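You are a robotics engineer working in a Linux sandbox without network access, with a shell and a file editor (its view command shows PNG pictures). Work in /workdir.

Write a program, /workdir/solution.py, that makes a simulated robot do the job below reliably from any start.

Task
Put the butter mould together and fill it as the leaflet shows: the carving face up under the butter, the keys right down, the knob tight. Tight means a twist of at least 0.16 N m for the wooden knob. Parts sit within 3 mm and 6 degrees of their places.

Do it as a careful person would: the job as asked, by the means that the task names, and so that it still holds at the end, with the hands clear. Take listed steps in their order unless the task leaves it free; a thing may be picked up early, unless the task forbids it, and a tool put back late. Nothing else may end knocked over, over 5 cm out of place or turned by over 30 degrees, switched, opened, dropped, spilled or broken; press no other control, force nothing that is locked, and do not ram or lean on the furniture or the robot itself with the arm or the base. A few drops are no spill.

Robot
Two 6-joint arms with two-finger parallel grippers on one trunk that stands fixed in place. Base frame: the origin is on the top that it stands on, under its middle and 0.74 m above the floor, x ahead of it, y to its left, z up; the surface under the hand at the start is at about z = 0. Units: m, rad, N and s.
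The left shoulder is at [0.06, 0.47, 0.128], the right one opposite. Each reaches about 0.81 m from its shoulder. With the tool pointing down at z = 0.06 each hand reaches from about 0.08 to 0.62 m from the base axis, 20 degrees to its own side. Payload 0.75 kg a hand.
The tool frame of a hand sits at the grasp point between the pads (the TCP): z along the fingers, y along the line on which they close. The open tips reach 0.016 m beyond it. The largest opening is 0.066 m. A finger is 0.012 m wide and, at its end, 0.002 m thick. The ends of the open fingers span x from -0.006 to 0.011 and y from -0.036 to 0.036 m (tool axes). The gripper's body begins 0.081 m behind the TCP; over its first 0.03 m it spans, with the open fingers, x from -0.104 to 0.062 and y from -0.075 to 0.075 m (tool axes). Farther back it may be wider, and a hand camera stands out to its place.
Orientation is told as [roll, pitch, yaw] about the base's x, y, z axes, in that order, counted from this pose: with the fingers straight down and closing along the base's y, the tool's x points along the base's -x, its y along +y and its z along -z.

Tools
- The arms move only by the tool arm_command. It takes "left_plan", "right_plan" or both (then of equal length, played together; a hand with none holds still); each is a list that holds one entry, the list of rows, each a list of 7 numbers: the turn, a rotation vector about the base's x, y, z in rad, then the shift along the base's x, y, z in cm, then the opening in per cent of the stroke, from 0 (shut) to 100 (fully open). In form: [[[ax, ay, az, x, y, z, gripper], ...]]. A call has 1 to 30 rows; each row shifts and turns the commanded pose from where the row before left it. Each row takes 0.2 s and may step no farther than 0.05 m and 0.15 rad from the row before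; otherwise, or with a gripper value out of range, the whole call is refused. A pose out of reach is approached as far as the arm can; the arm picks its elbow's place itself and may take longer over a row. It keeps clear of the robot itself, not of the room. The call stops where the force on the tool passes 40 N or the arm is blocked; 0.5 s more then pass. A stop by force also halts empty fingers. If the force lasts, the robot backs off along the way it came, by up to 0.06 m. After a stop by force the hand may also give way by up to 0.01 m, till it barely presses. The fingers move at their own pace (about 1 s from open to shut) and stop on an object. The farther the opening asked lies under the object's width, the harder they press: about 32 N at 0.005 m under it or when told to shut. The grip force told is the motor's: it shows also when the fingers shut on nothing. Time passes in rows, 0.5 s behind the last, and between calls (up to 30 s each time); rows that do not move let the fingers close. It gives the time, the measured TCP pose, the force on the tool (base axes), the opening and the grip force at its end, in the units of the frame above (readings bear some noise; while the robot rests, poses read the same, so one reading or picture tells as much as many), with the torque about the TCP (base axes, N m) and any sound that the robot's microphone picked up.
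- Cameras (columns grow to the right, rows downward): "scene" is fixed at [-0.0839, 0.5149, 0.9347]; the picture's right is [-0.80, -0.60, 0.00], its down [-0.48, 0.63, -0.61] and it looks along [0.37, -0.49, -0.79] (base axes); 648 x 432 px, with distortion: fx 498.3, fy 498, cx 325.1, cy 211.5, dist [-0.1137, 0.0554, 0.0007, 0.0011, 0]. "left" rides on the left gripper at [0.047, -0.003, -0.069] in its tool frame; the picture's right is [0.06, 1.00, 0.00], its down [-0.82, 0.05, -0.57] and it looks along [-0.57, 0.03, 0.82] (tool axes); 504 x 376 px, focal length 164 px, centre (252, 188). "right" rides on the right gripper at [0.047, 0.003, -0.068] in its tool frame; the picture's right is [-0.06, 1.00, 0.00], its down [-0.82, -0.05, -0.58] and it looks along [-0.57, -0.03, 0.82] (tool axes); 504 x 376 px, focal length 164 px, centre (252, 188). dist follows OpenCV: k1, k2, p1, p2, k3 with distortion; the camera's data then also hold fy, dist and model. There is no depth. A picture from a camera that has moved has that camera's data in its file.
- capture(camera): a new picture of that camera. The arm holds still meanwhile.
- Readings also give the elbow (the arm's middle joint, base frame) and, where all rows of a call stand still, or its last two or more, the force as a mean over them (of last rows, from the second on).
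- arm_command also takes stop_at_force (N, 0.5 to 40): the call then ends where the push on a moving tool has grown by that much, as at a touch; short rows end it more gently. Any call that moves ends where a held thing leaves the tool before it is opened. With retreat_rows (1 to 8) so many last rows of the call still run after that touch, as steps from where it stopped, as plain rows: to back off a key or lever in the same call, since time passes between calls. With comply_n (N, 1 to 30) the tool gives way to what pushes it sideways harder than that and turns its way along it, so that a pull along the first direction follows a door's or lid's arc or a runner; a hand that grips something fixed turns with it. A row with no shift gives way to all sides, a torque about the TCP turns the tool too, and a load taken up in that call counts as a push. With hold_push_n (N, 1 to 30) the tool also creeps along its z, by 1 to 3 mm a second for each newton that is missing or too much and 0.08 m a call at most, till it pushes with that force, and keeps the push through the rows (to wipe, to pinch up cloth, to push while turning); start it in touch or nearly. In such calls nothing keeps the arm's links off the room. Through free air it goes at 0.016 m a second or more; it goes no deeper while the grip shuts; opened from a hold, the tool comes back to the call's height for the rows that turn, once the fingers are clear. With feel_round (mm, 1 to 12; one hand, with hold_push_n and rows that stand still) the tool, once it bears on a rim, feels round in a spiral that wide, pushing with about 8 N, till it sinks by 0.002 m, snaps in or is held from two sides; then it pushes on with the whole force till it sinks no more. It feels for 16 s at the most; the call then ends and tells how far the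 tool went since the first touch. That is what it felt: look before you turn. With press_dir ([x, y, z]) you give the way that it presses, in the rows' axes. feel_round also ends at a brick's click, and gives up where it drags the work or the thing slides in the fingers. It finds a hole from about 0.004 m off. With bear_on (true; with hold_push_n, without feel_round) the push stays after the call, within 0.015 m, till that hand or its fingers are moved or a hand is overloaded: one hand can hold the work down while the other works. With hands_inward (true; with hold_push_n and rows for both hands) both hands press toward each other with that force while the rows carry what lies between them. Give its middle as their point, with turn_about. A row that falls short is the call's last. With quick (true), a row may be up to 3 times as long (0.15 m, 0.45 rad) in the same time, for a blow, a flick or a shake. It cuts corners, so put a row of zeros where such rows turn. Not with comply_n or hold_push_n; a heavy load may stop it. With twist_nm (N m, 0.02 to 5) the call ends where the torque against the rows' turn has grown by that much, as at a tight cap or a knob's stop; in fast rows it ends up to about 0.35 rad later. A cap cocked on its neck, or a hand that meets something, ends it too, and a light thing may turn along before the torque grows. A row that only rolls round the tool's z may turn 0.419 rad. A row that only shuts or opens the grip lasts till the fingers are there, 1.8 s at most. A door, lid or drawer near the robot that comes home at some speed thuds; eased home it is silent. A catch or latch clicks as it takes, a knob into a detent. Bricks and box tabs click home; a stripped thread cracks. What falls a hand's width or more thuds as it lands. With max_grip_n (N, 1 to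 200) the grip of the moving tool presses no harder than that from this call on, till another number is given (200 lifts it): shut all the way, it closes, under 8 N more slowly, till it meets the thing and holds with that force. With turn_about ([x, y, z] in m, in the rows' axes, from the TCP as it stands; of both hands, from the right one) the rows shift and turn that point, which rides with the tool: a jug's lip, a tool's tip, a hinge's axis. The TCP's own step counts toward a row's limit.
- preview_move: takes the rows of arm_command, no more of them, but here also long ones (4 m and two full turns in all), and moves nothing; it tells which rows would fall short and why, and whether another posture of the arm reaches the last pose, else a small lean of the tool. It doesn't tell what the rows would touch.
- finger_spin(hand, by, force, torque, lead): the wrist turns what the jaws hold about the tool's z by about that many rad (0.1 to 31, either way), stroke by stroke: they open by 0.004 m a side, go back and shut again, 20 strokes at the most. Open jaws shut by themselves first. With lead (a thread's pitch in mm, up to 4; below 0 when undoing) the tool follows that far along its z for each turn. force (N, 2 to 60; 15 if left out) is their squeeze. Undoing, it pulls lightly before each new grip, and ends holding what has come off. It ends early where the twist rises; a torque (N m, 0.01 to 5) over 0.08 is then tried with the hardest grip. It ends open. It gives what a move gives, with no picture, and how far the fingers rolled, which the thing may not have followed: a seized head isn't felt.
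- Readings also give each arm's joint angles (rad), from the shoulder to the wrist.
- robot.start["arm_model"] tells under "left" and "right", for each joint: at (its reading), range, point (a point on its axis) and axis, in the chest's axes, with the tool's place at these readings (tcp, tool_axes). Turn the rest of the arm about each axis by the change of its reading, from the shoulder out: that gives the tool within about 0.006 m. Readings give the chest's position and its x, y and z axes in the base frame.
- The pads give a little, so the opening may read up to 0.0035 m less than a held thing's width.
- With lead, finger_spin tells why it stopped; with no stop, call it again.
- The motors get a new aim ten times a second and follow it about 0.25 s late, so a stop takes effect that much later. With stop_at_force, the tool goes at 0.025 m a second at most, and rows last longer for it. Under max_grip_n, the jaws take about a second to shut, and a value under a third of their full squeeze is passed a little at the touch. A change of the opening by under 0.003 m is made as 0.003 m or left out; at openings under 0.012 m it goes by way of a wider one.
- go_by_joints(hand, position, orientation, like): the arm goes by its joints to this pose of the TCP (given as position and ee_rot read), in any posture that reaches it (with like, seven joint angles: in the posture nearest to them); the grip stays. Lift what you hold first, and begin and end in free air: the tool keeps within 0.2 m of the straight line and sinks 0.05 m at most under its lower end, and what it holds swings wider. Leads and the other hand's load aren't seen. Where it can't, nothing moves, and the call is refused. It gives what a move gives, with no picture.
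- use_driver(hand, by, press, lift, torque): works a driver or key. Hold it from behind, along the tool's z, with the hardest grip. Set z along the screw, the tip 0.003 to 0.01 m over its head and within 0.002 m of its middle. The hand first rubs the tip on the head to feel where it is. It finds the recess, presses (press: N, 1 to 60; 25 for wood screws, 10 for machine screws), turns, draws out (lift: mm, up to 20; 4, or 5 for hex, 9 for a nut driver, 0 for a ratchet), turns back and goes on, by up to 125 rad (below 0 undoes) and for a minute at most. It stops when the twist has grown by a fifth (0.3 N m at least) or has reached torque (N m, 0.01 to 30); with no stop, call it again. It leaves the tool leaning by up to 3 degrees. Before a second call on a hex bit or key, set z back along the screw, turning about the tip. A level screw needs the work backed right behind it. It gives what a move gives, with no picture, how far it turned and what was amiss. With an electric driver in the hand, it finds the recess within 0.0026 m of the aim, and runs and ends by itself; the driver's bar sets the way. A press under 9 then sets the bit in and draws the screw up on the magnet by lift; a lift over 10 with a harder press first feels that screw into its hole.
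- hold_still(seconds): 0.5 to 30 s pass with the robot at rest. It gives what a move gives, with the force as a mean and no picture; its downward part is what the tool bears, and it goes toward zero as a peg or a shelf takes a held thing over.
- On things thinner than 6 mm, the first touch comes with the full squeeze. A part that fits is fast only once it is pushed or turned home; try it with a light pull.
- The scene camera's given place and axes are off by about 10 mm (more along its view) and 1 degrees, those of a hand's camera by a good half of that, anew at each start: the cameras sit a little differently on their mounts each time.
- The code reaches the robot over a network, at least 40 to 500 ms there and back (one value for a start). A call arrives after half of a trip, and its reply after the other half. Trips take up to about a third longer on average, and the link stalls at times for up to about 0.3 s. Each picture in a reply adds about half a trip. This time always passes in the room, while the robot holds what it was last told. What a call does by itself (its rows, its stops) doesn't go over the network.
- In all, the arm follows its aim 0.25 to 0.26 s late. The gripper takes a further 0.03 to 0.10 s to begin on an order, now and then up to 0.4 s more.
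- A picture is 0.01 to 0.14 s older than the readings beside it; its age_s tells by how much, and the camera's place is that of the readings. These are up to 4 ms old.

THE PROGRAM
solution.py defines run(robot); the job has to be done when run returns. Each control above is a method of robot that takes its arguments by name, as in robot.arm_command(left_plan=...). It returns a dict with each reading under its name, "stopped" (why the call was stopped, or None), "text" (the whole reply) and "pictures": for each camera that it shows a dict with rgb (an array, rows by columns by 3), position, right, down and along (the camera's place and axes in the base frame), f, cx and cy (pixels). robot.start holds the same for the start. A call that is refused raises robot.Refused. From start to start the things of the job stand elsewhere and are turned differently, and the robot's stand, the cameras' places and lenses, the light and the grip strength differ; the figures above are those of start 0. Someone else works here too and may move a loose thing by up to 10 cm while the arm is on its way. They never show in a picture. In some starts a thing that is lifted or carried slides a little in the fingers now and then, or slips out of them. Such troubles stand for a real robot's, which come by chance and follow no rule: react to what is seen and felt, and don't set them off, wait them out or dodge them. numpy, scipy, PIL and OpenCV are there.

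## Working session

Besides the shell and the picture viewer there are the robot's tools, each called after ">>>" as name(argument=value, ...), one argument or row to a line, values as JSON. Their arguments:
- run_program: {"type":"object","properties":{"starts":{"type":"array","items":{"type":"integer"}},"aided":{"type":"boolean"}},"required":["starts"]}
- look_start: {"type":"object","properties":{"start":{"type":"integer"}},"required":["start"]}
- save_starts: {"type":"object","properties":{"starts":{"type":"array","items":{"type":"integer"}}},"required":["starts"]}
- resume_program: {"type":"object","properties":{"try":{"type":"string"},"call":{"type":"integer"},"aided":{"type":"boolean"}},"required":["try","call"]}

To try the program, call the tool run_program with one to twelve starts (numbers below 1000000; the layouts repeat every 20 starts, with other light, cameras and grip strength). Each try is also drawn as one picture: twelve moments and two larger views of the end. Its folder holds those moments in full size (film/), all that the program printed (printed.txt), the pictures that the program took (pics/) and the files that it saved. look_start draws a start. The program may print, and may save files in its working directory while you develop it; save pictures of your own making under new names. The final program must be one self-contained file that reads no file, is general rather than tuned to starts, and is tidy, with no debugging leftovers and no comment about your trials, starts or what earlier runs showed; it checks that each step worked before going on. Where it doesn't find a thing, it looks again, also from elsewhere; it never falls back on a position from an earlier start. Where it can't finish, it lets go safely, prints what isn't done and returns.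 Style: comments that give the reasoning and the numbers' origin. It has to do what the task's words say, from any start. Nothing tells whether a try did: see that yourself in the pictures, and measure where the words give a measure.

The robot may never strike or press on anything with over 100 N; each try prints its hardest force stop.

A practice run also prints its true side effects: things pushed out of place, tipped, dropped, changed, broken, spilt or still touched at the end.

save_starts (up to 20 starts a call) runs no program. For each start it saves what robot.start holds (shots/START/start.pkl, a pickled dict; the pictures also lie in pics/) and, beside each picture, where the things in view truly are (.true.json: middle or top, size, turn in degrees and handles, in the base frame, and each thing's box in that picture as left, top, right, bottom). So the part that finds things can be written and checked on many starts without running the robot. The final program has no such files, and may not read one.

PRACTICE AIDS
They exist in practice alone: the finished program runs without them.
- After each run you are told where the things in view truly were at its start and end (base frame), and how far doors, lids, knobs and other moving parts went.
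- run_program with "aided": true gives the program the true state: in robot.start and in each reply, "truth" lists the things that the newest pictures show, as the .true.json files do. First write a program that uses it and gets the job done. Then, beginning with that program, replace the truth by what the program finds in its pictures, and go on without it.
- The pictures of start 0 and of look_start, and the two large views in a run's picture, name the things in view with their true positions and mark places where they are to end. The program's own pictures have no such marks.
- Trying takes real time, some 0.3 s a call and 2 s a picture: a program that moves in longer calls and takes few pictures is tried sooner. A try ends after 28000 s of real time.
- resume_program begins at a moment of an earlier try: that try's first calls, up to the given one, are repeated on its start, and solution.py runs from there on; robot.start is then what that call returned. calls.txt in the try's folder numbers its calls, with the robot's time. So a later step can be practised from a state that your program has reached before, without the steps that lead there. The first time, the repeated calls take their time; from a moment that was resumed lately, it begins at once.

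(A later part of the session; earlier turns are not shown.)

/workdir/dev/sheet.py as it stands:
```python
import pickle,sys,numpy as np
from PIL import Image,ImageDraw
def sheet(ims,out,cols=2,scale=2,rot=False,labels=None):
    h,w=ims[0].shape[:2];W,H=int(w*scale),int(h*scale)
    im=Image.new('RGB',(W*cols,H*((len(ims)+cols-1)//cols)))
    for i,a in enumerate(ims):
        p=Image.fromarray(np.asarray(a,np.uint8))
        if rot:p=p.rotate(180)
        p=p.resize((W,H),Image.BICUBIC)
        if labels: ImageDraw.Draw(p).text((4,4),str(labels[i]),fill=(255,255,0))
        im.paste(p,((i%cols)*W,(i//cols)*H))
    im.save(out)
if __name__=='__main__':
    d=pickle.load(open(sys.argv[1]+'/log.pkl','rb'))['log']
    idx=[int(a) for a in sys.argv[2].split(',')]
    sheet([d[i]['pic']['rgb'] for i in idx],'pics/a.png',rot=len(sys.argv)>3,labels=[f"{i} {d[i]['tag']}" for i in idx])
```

View /workdir/pics/a.png

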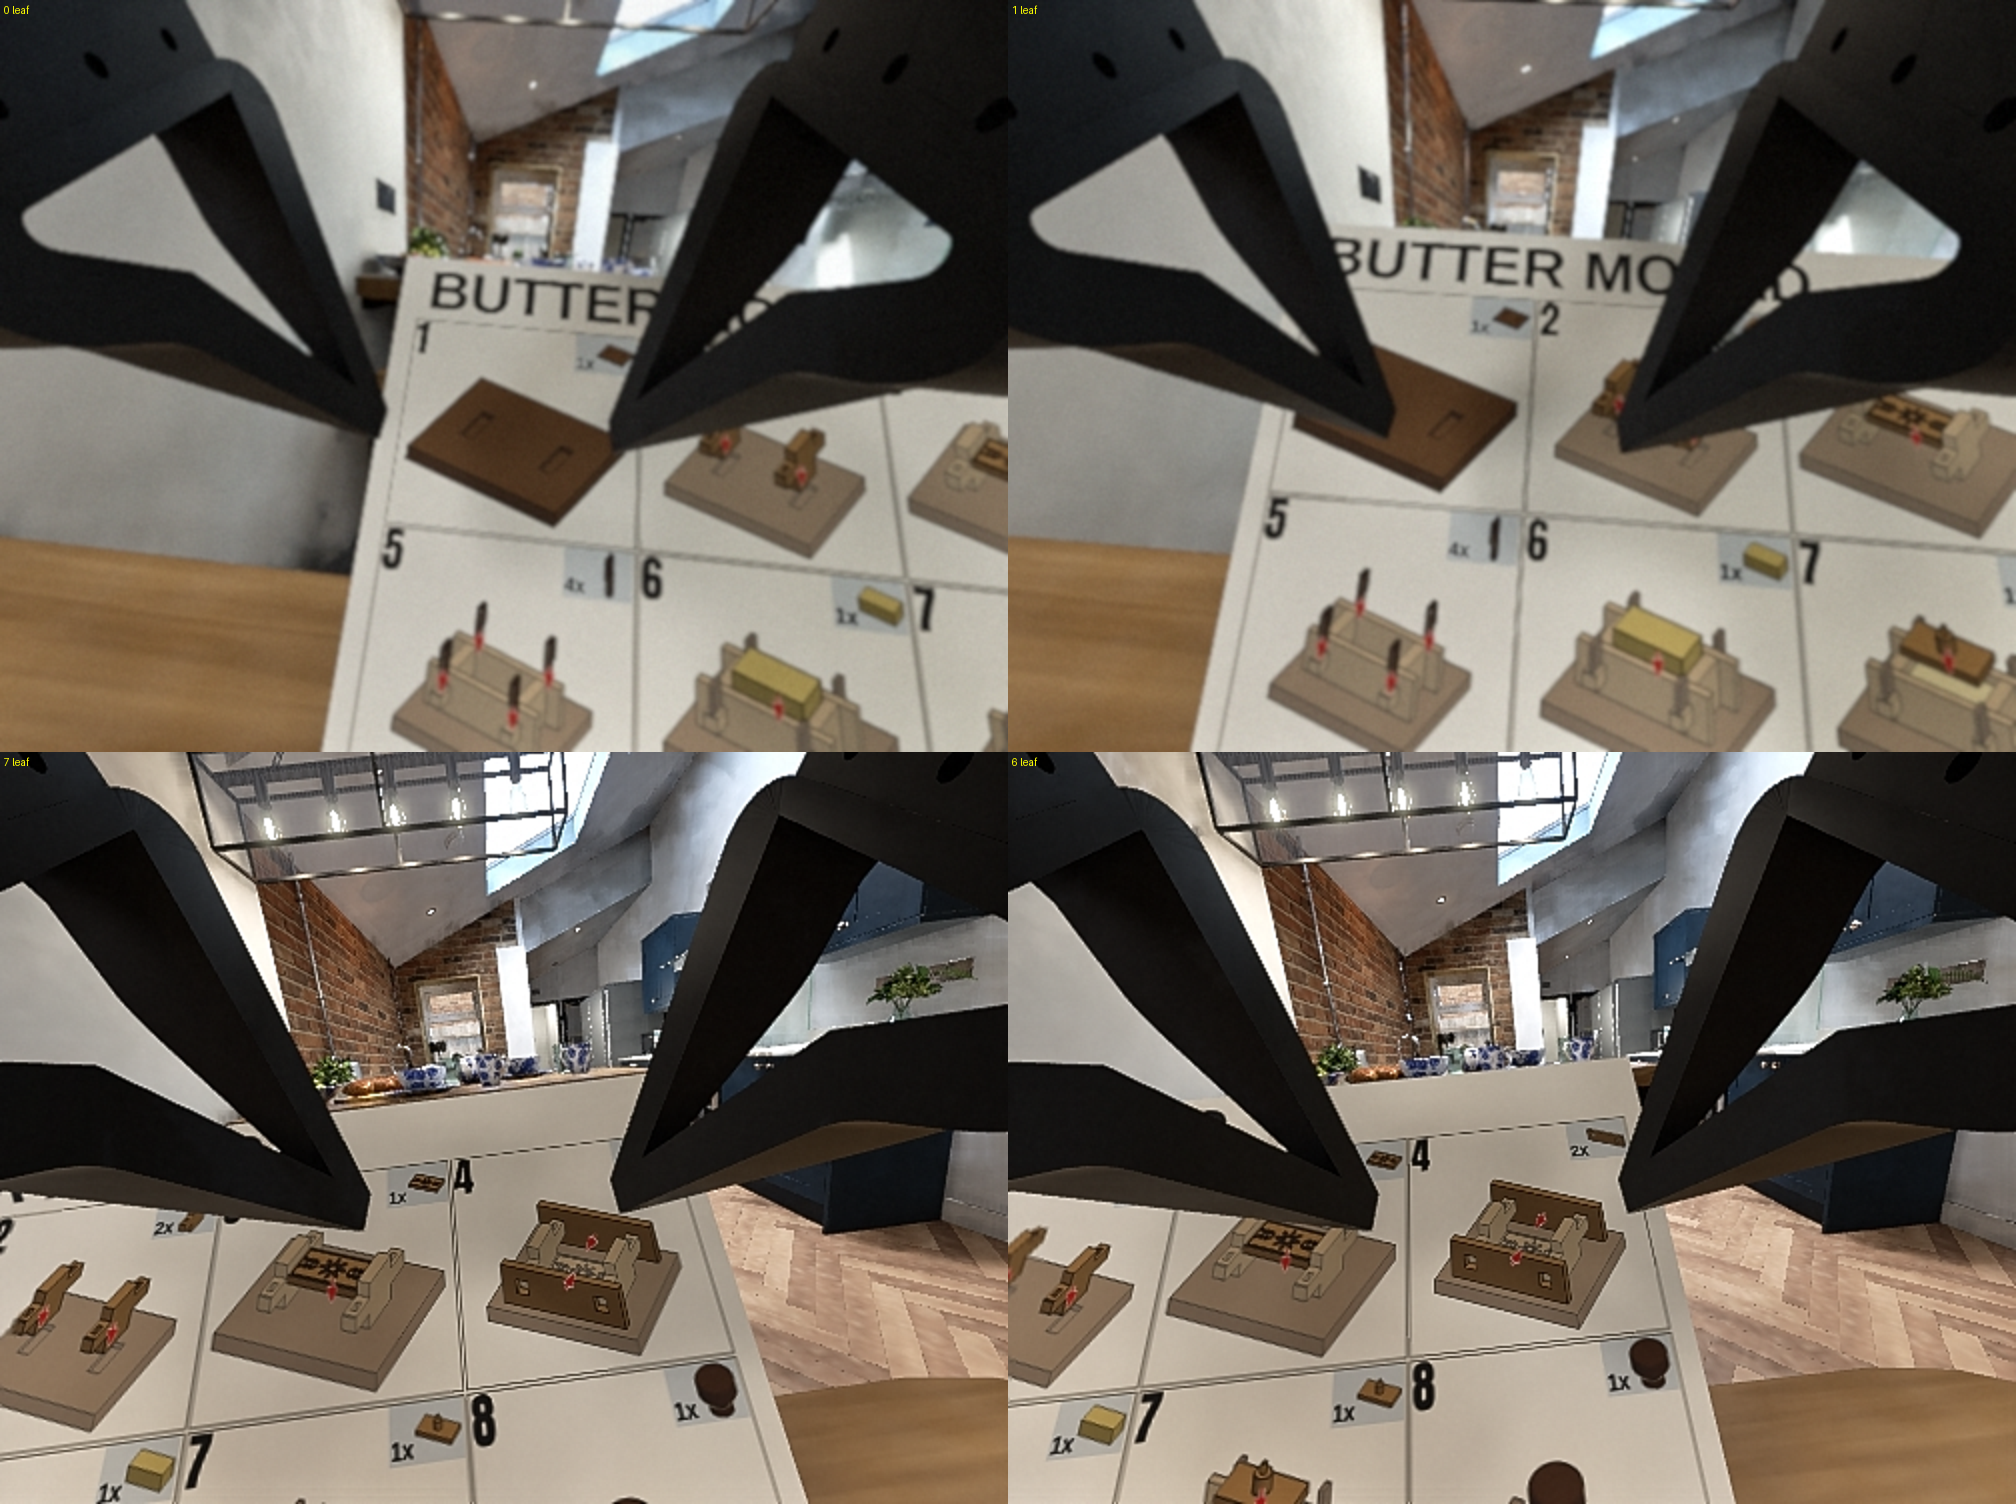

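```bash
cd /workdir; python3 dev/sheet.py runs/004_start18 8,9,10,11 r; cp pics/a.png pics/b.png;  python3 dev/sheet.py runs/004_start18 12,13,15,16 r; cp pics/a.png pics/c.png; python3 dev/sheet.py runs/004_start18 17,18,21,22 r
```

```text
(no output)
```

View /workdir/pics/b.png

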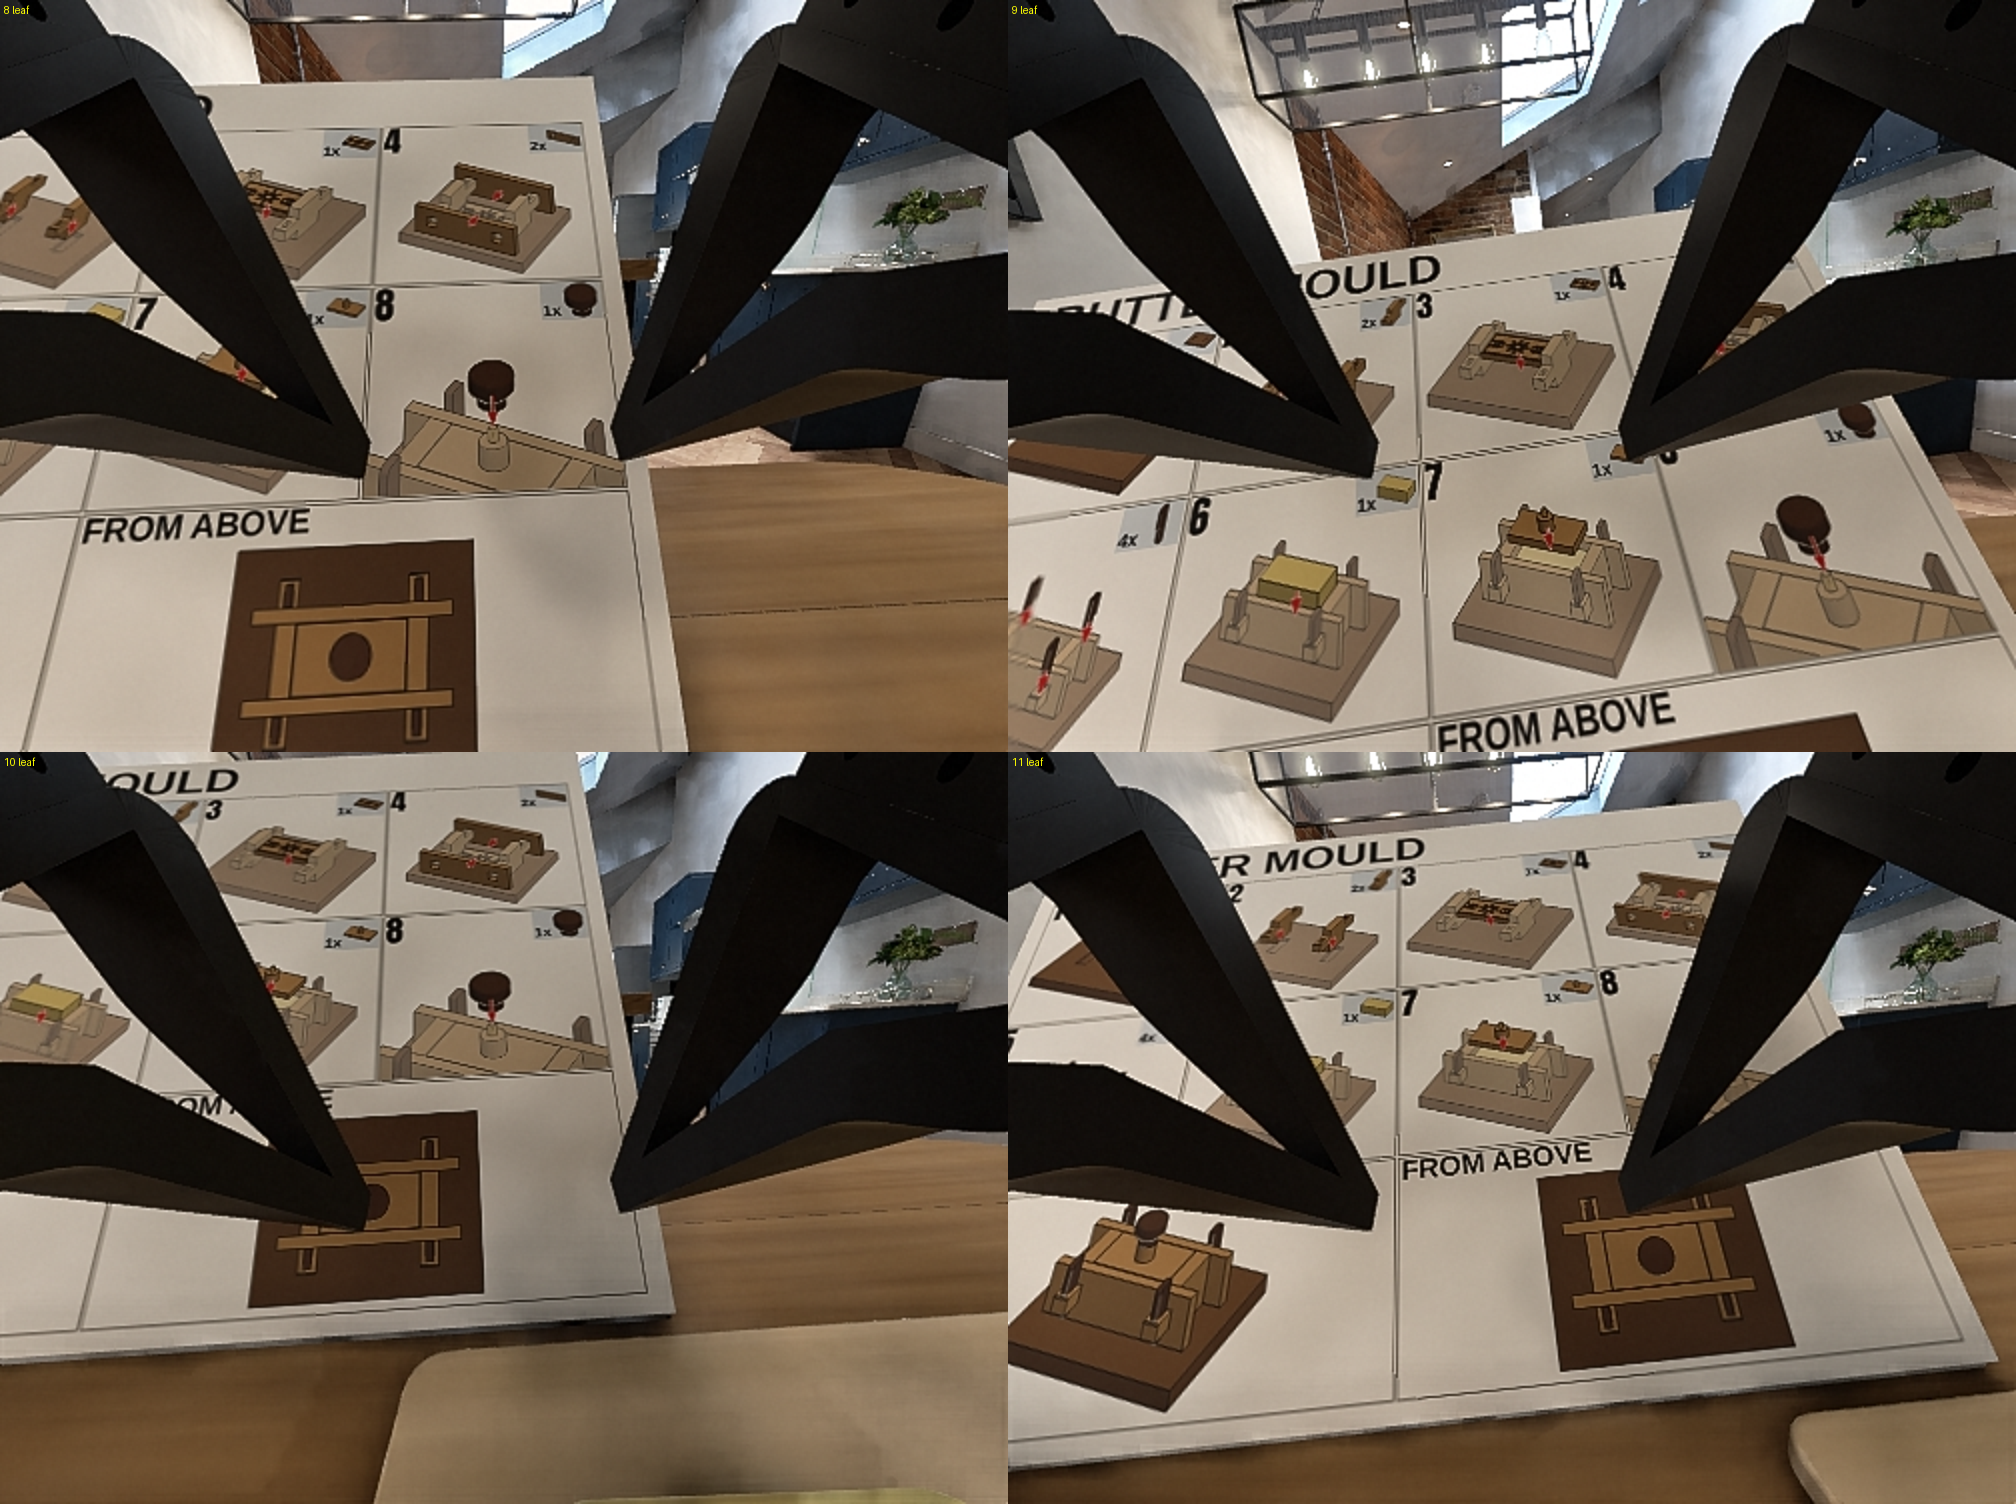

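View /workdir/pics/c.png

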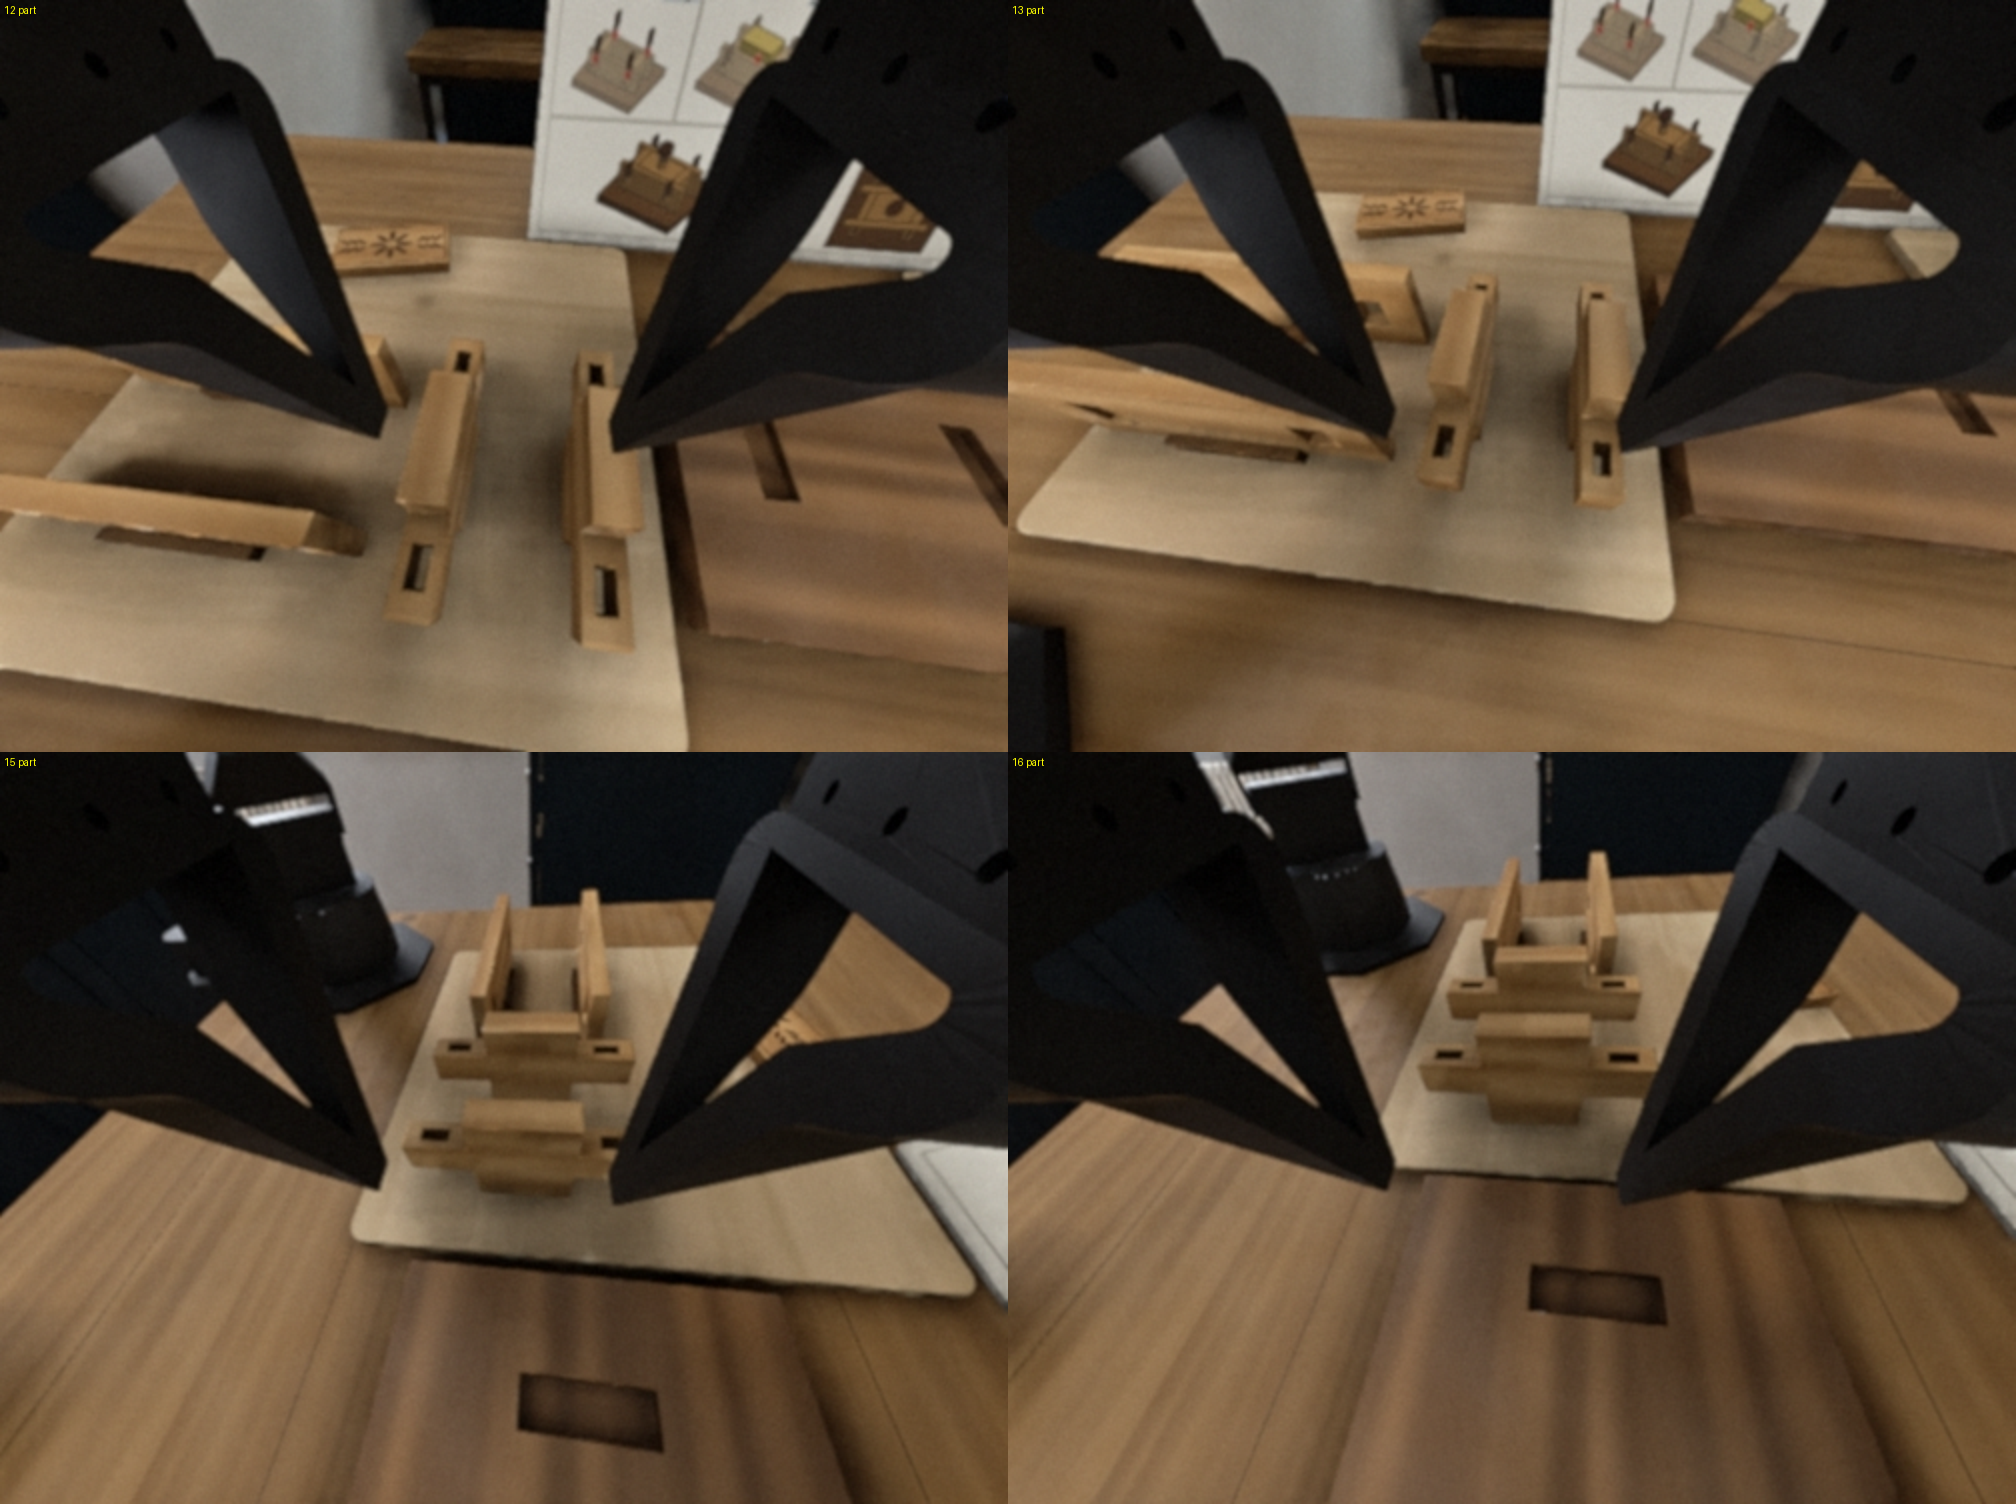

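View /workdir/pics/a.png

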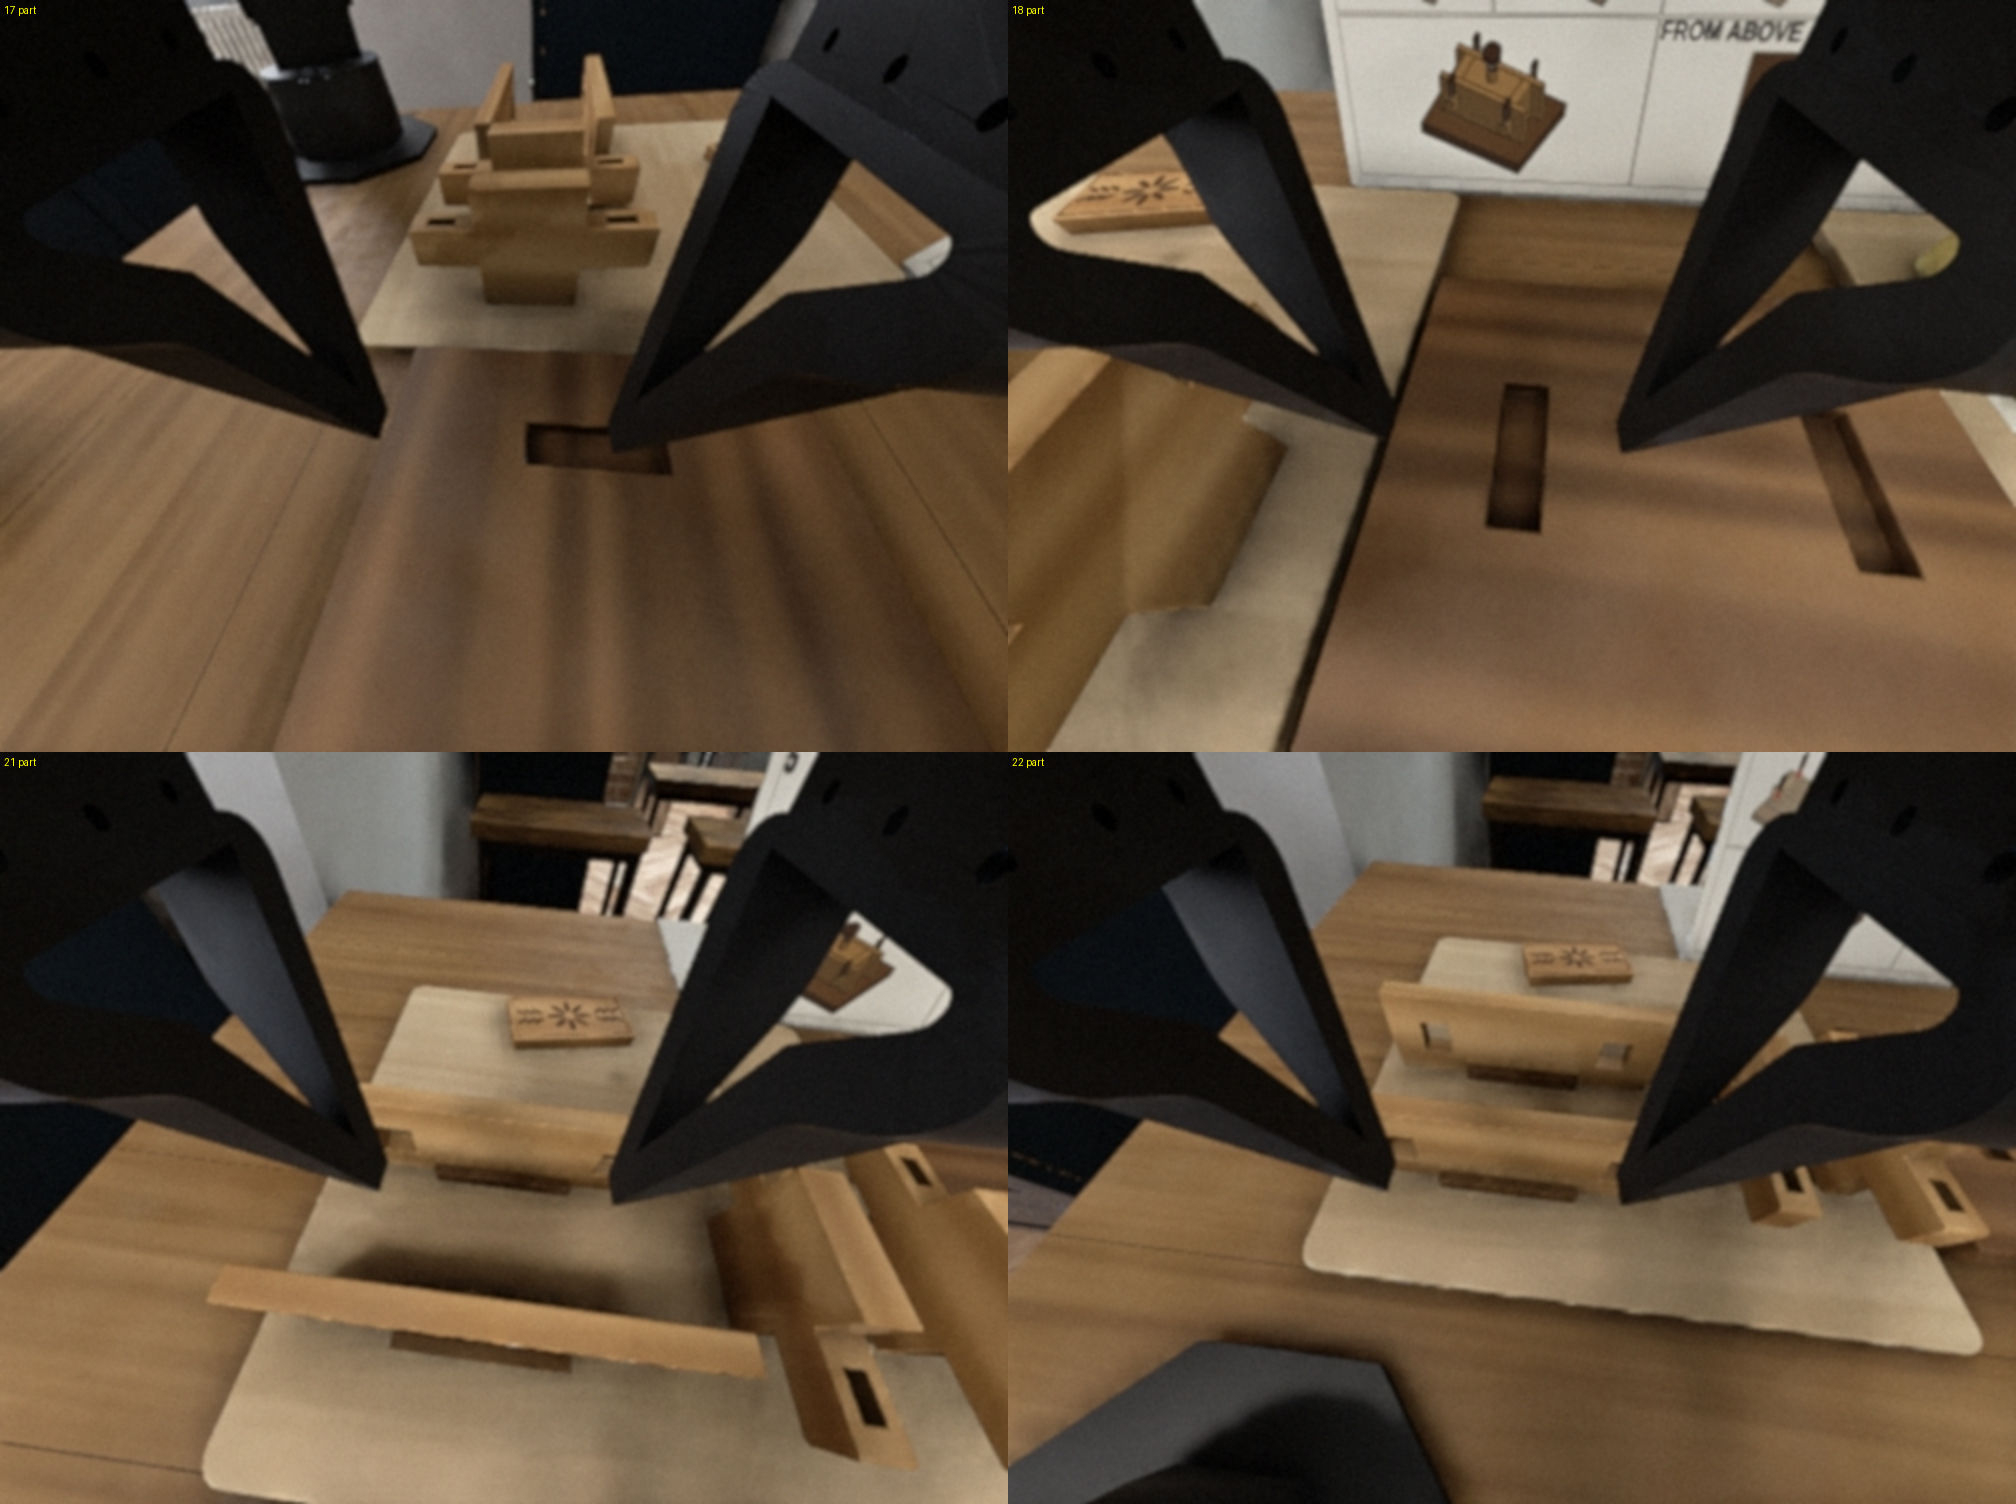

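```bash
cd /workdir; python3 dev/sheet.py runs/004_start18 32,33,36,37 r; cp pics/a.png pics/b.png;  python3 dev/sheet.py runs/004_start18 40,41,44,48 r
```

```text
(no output)
```

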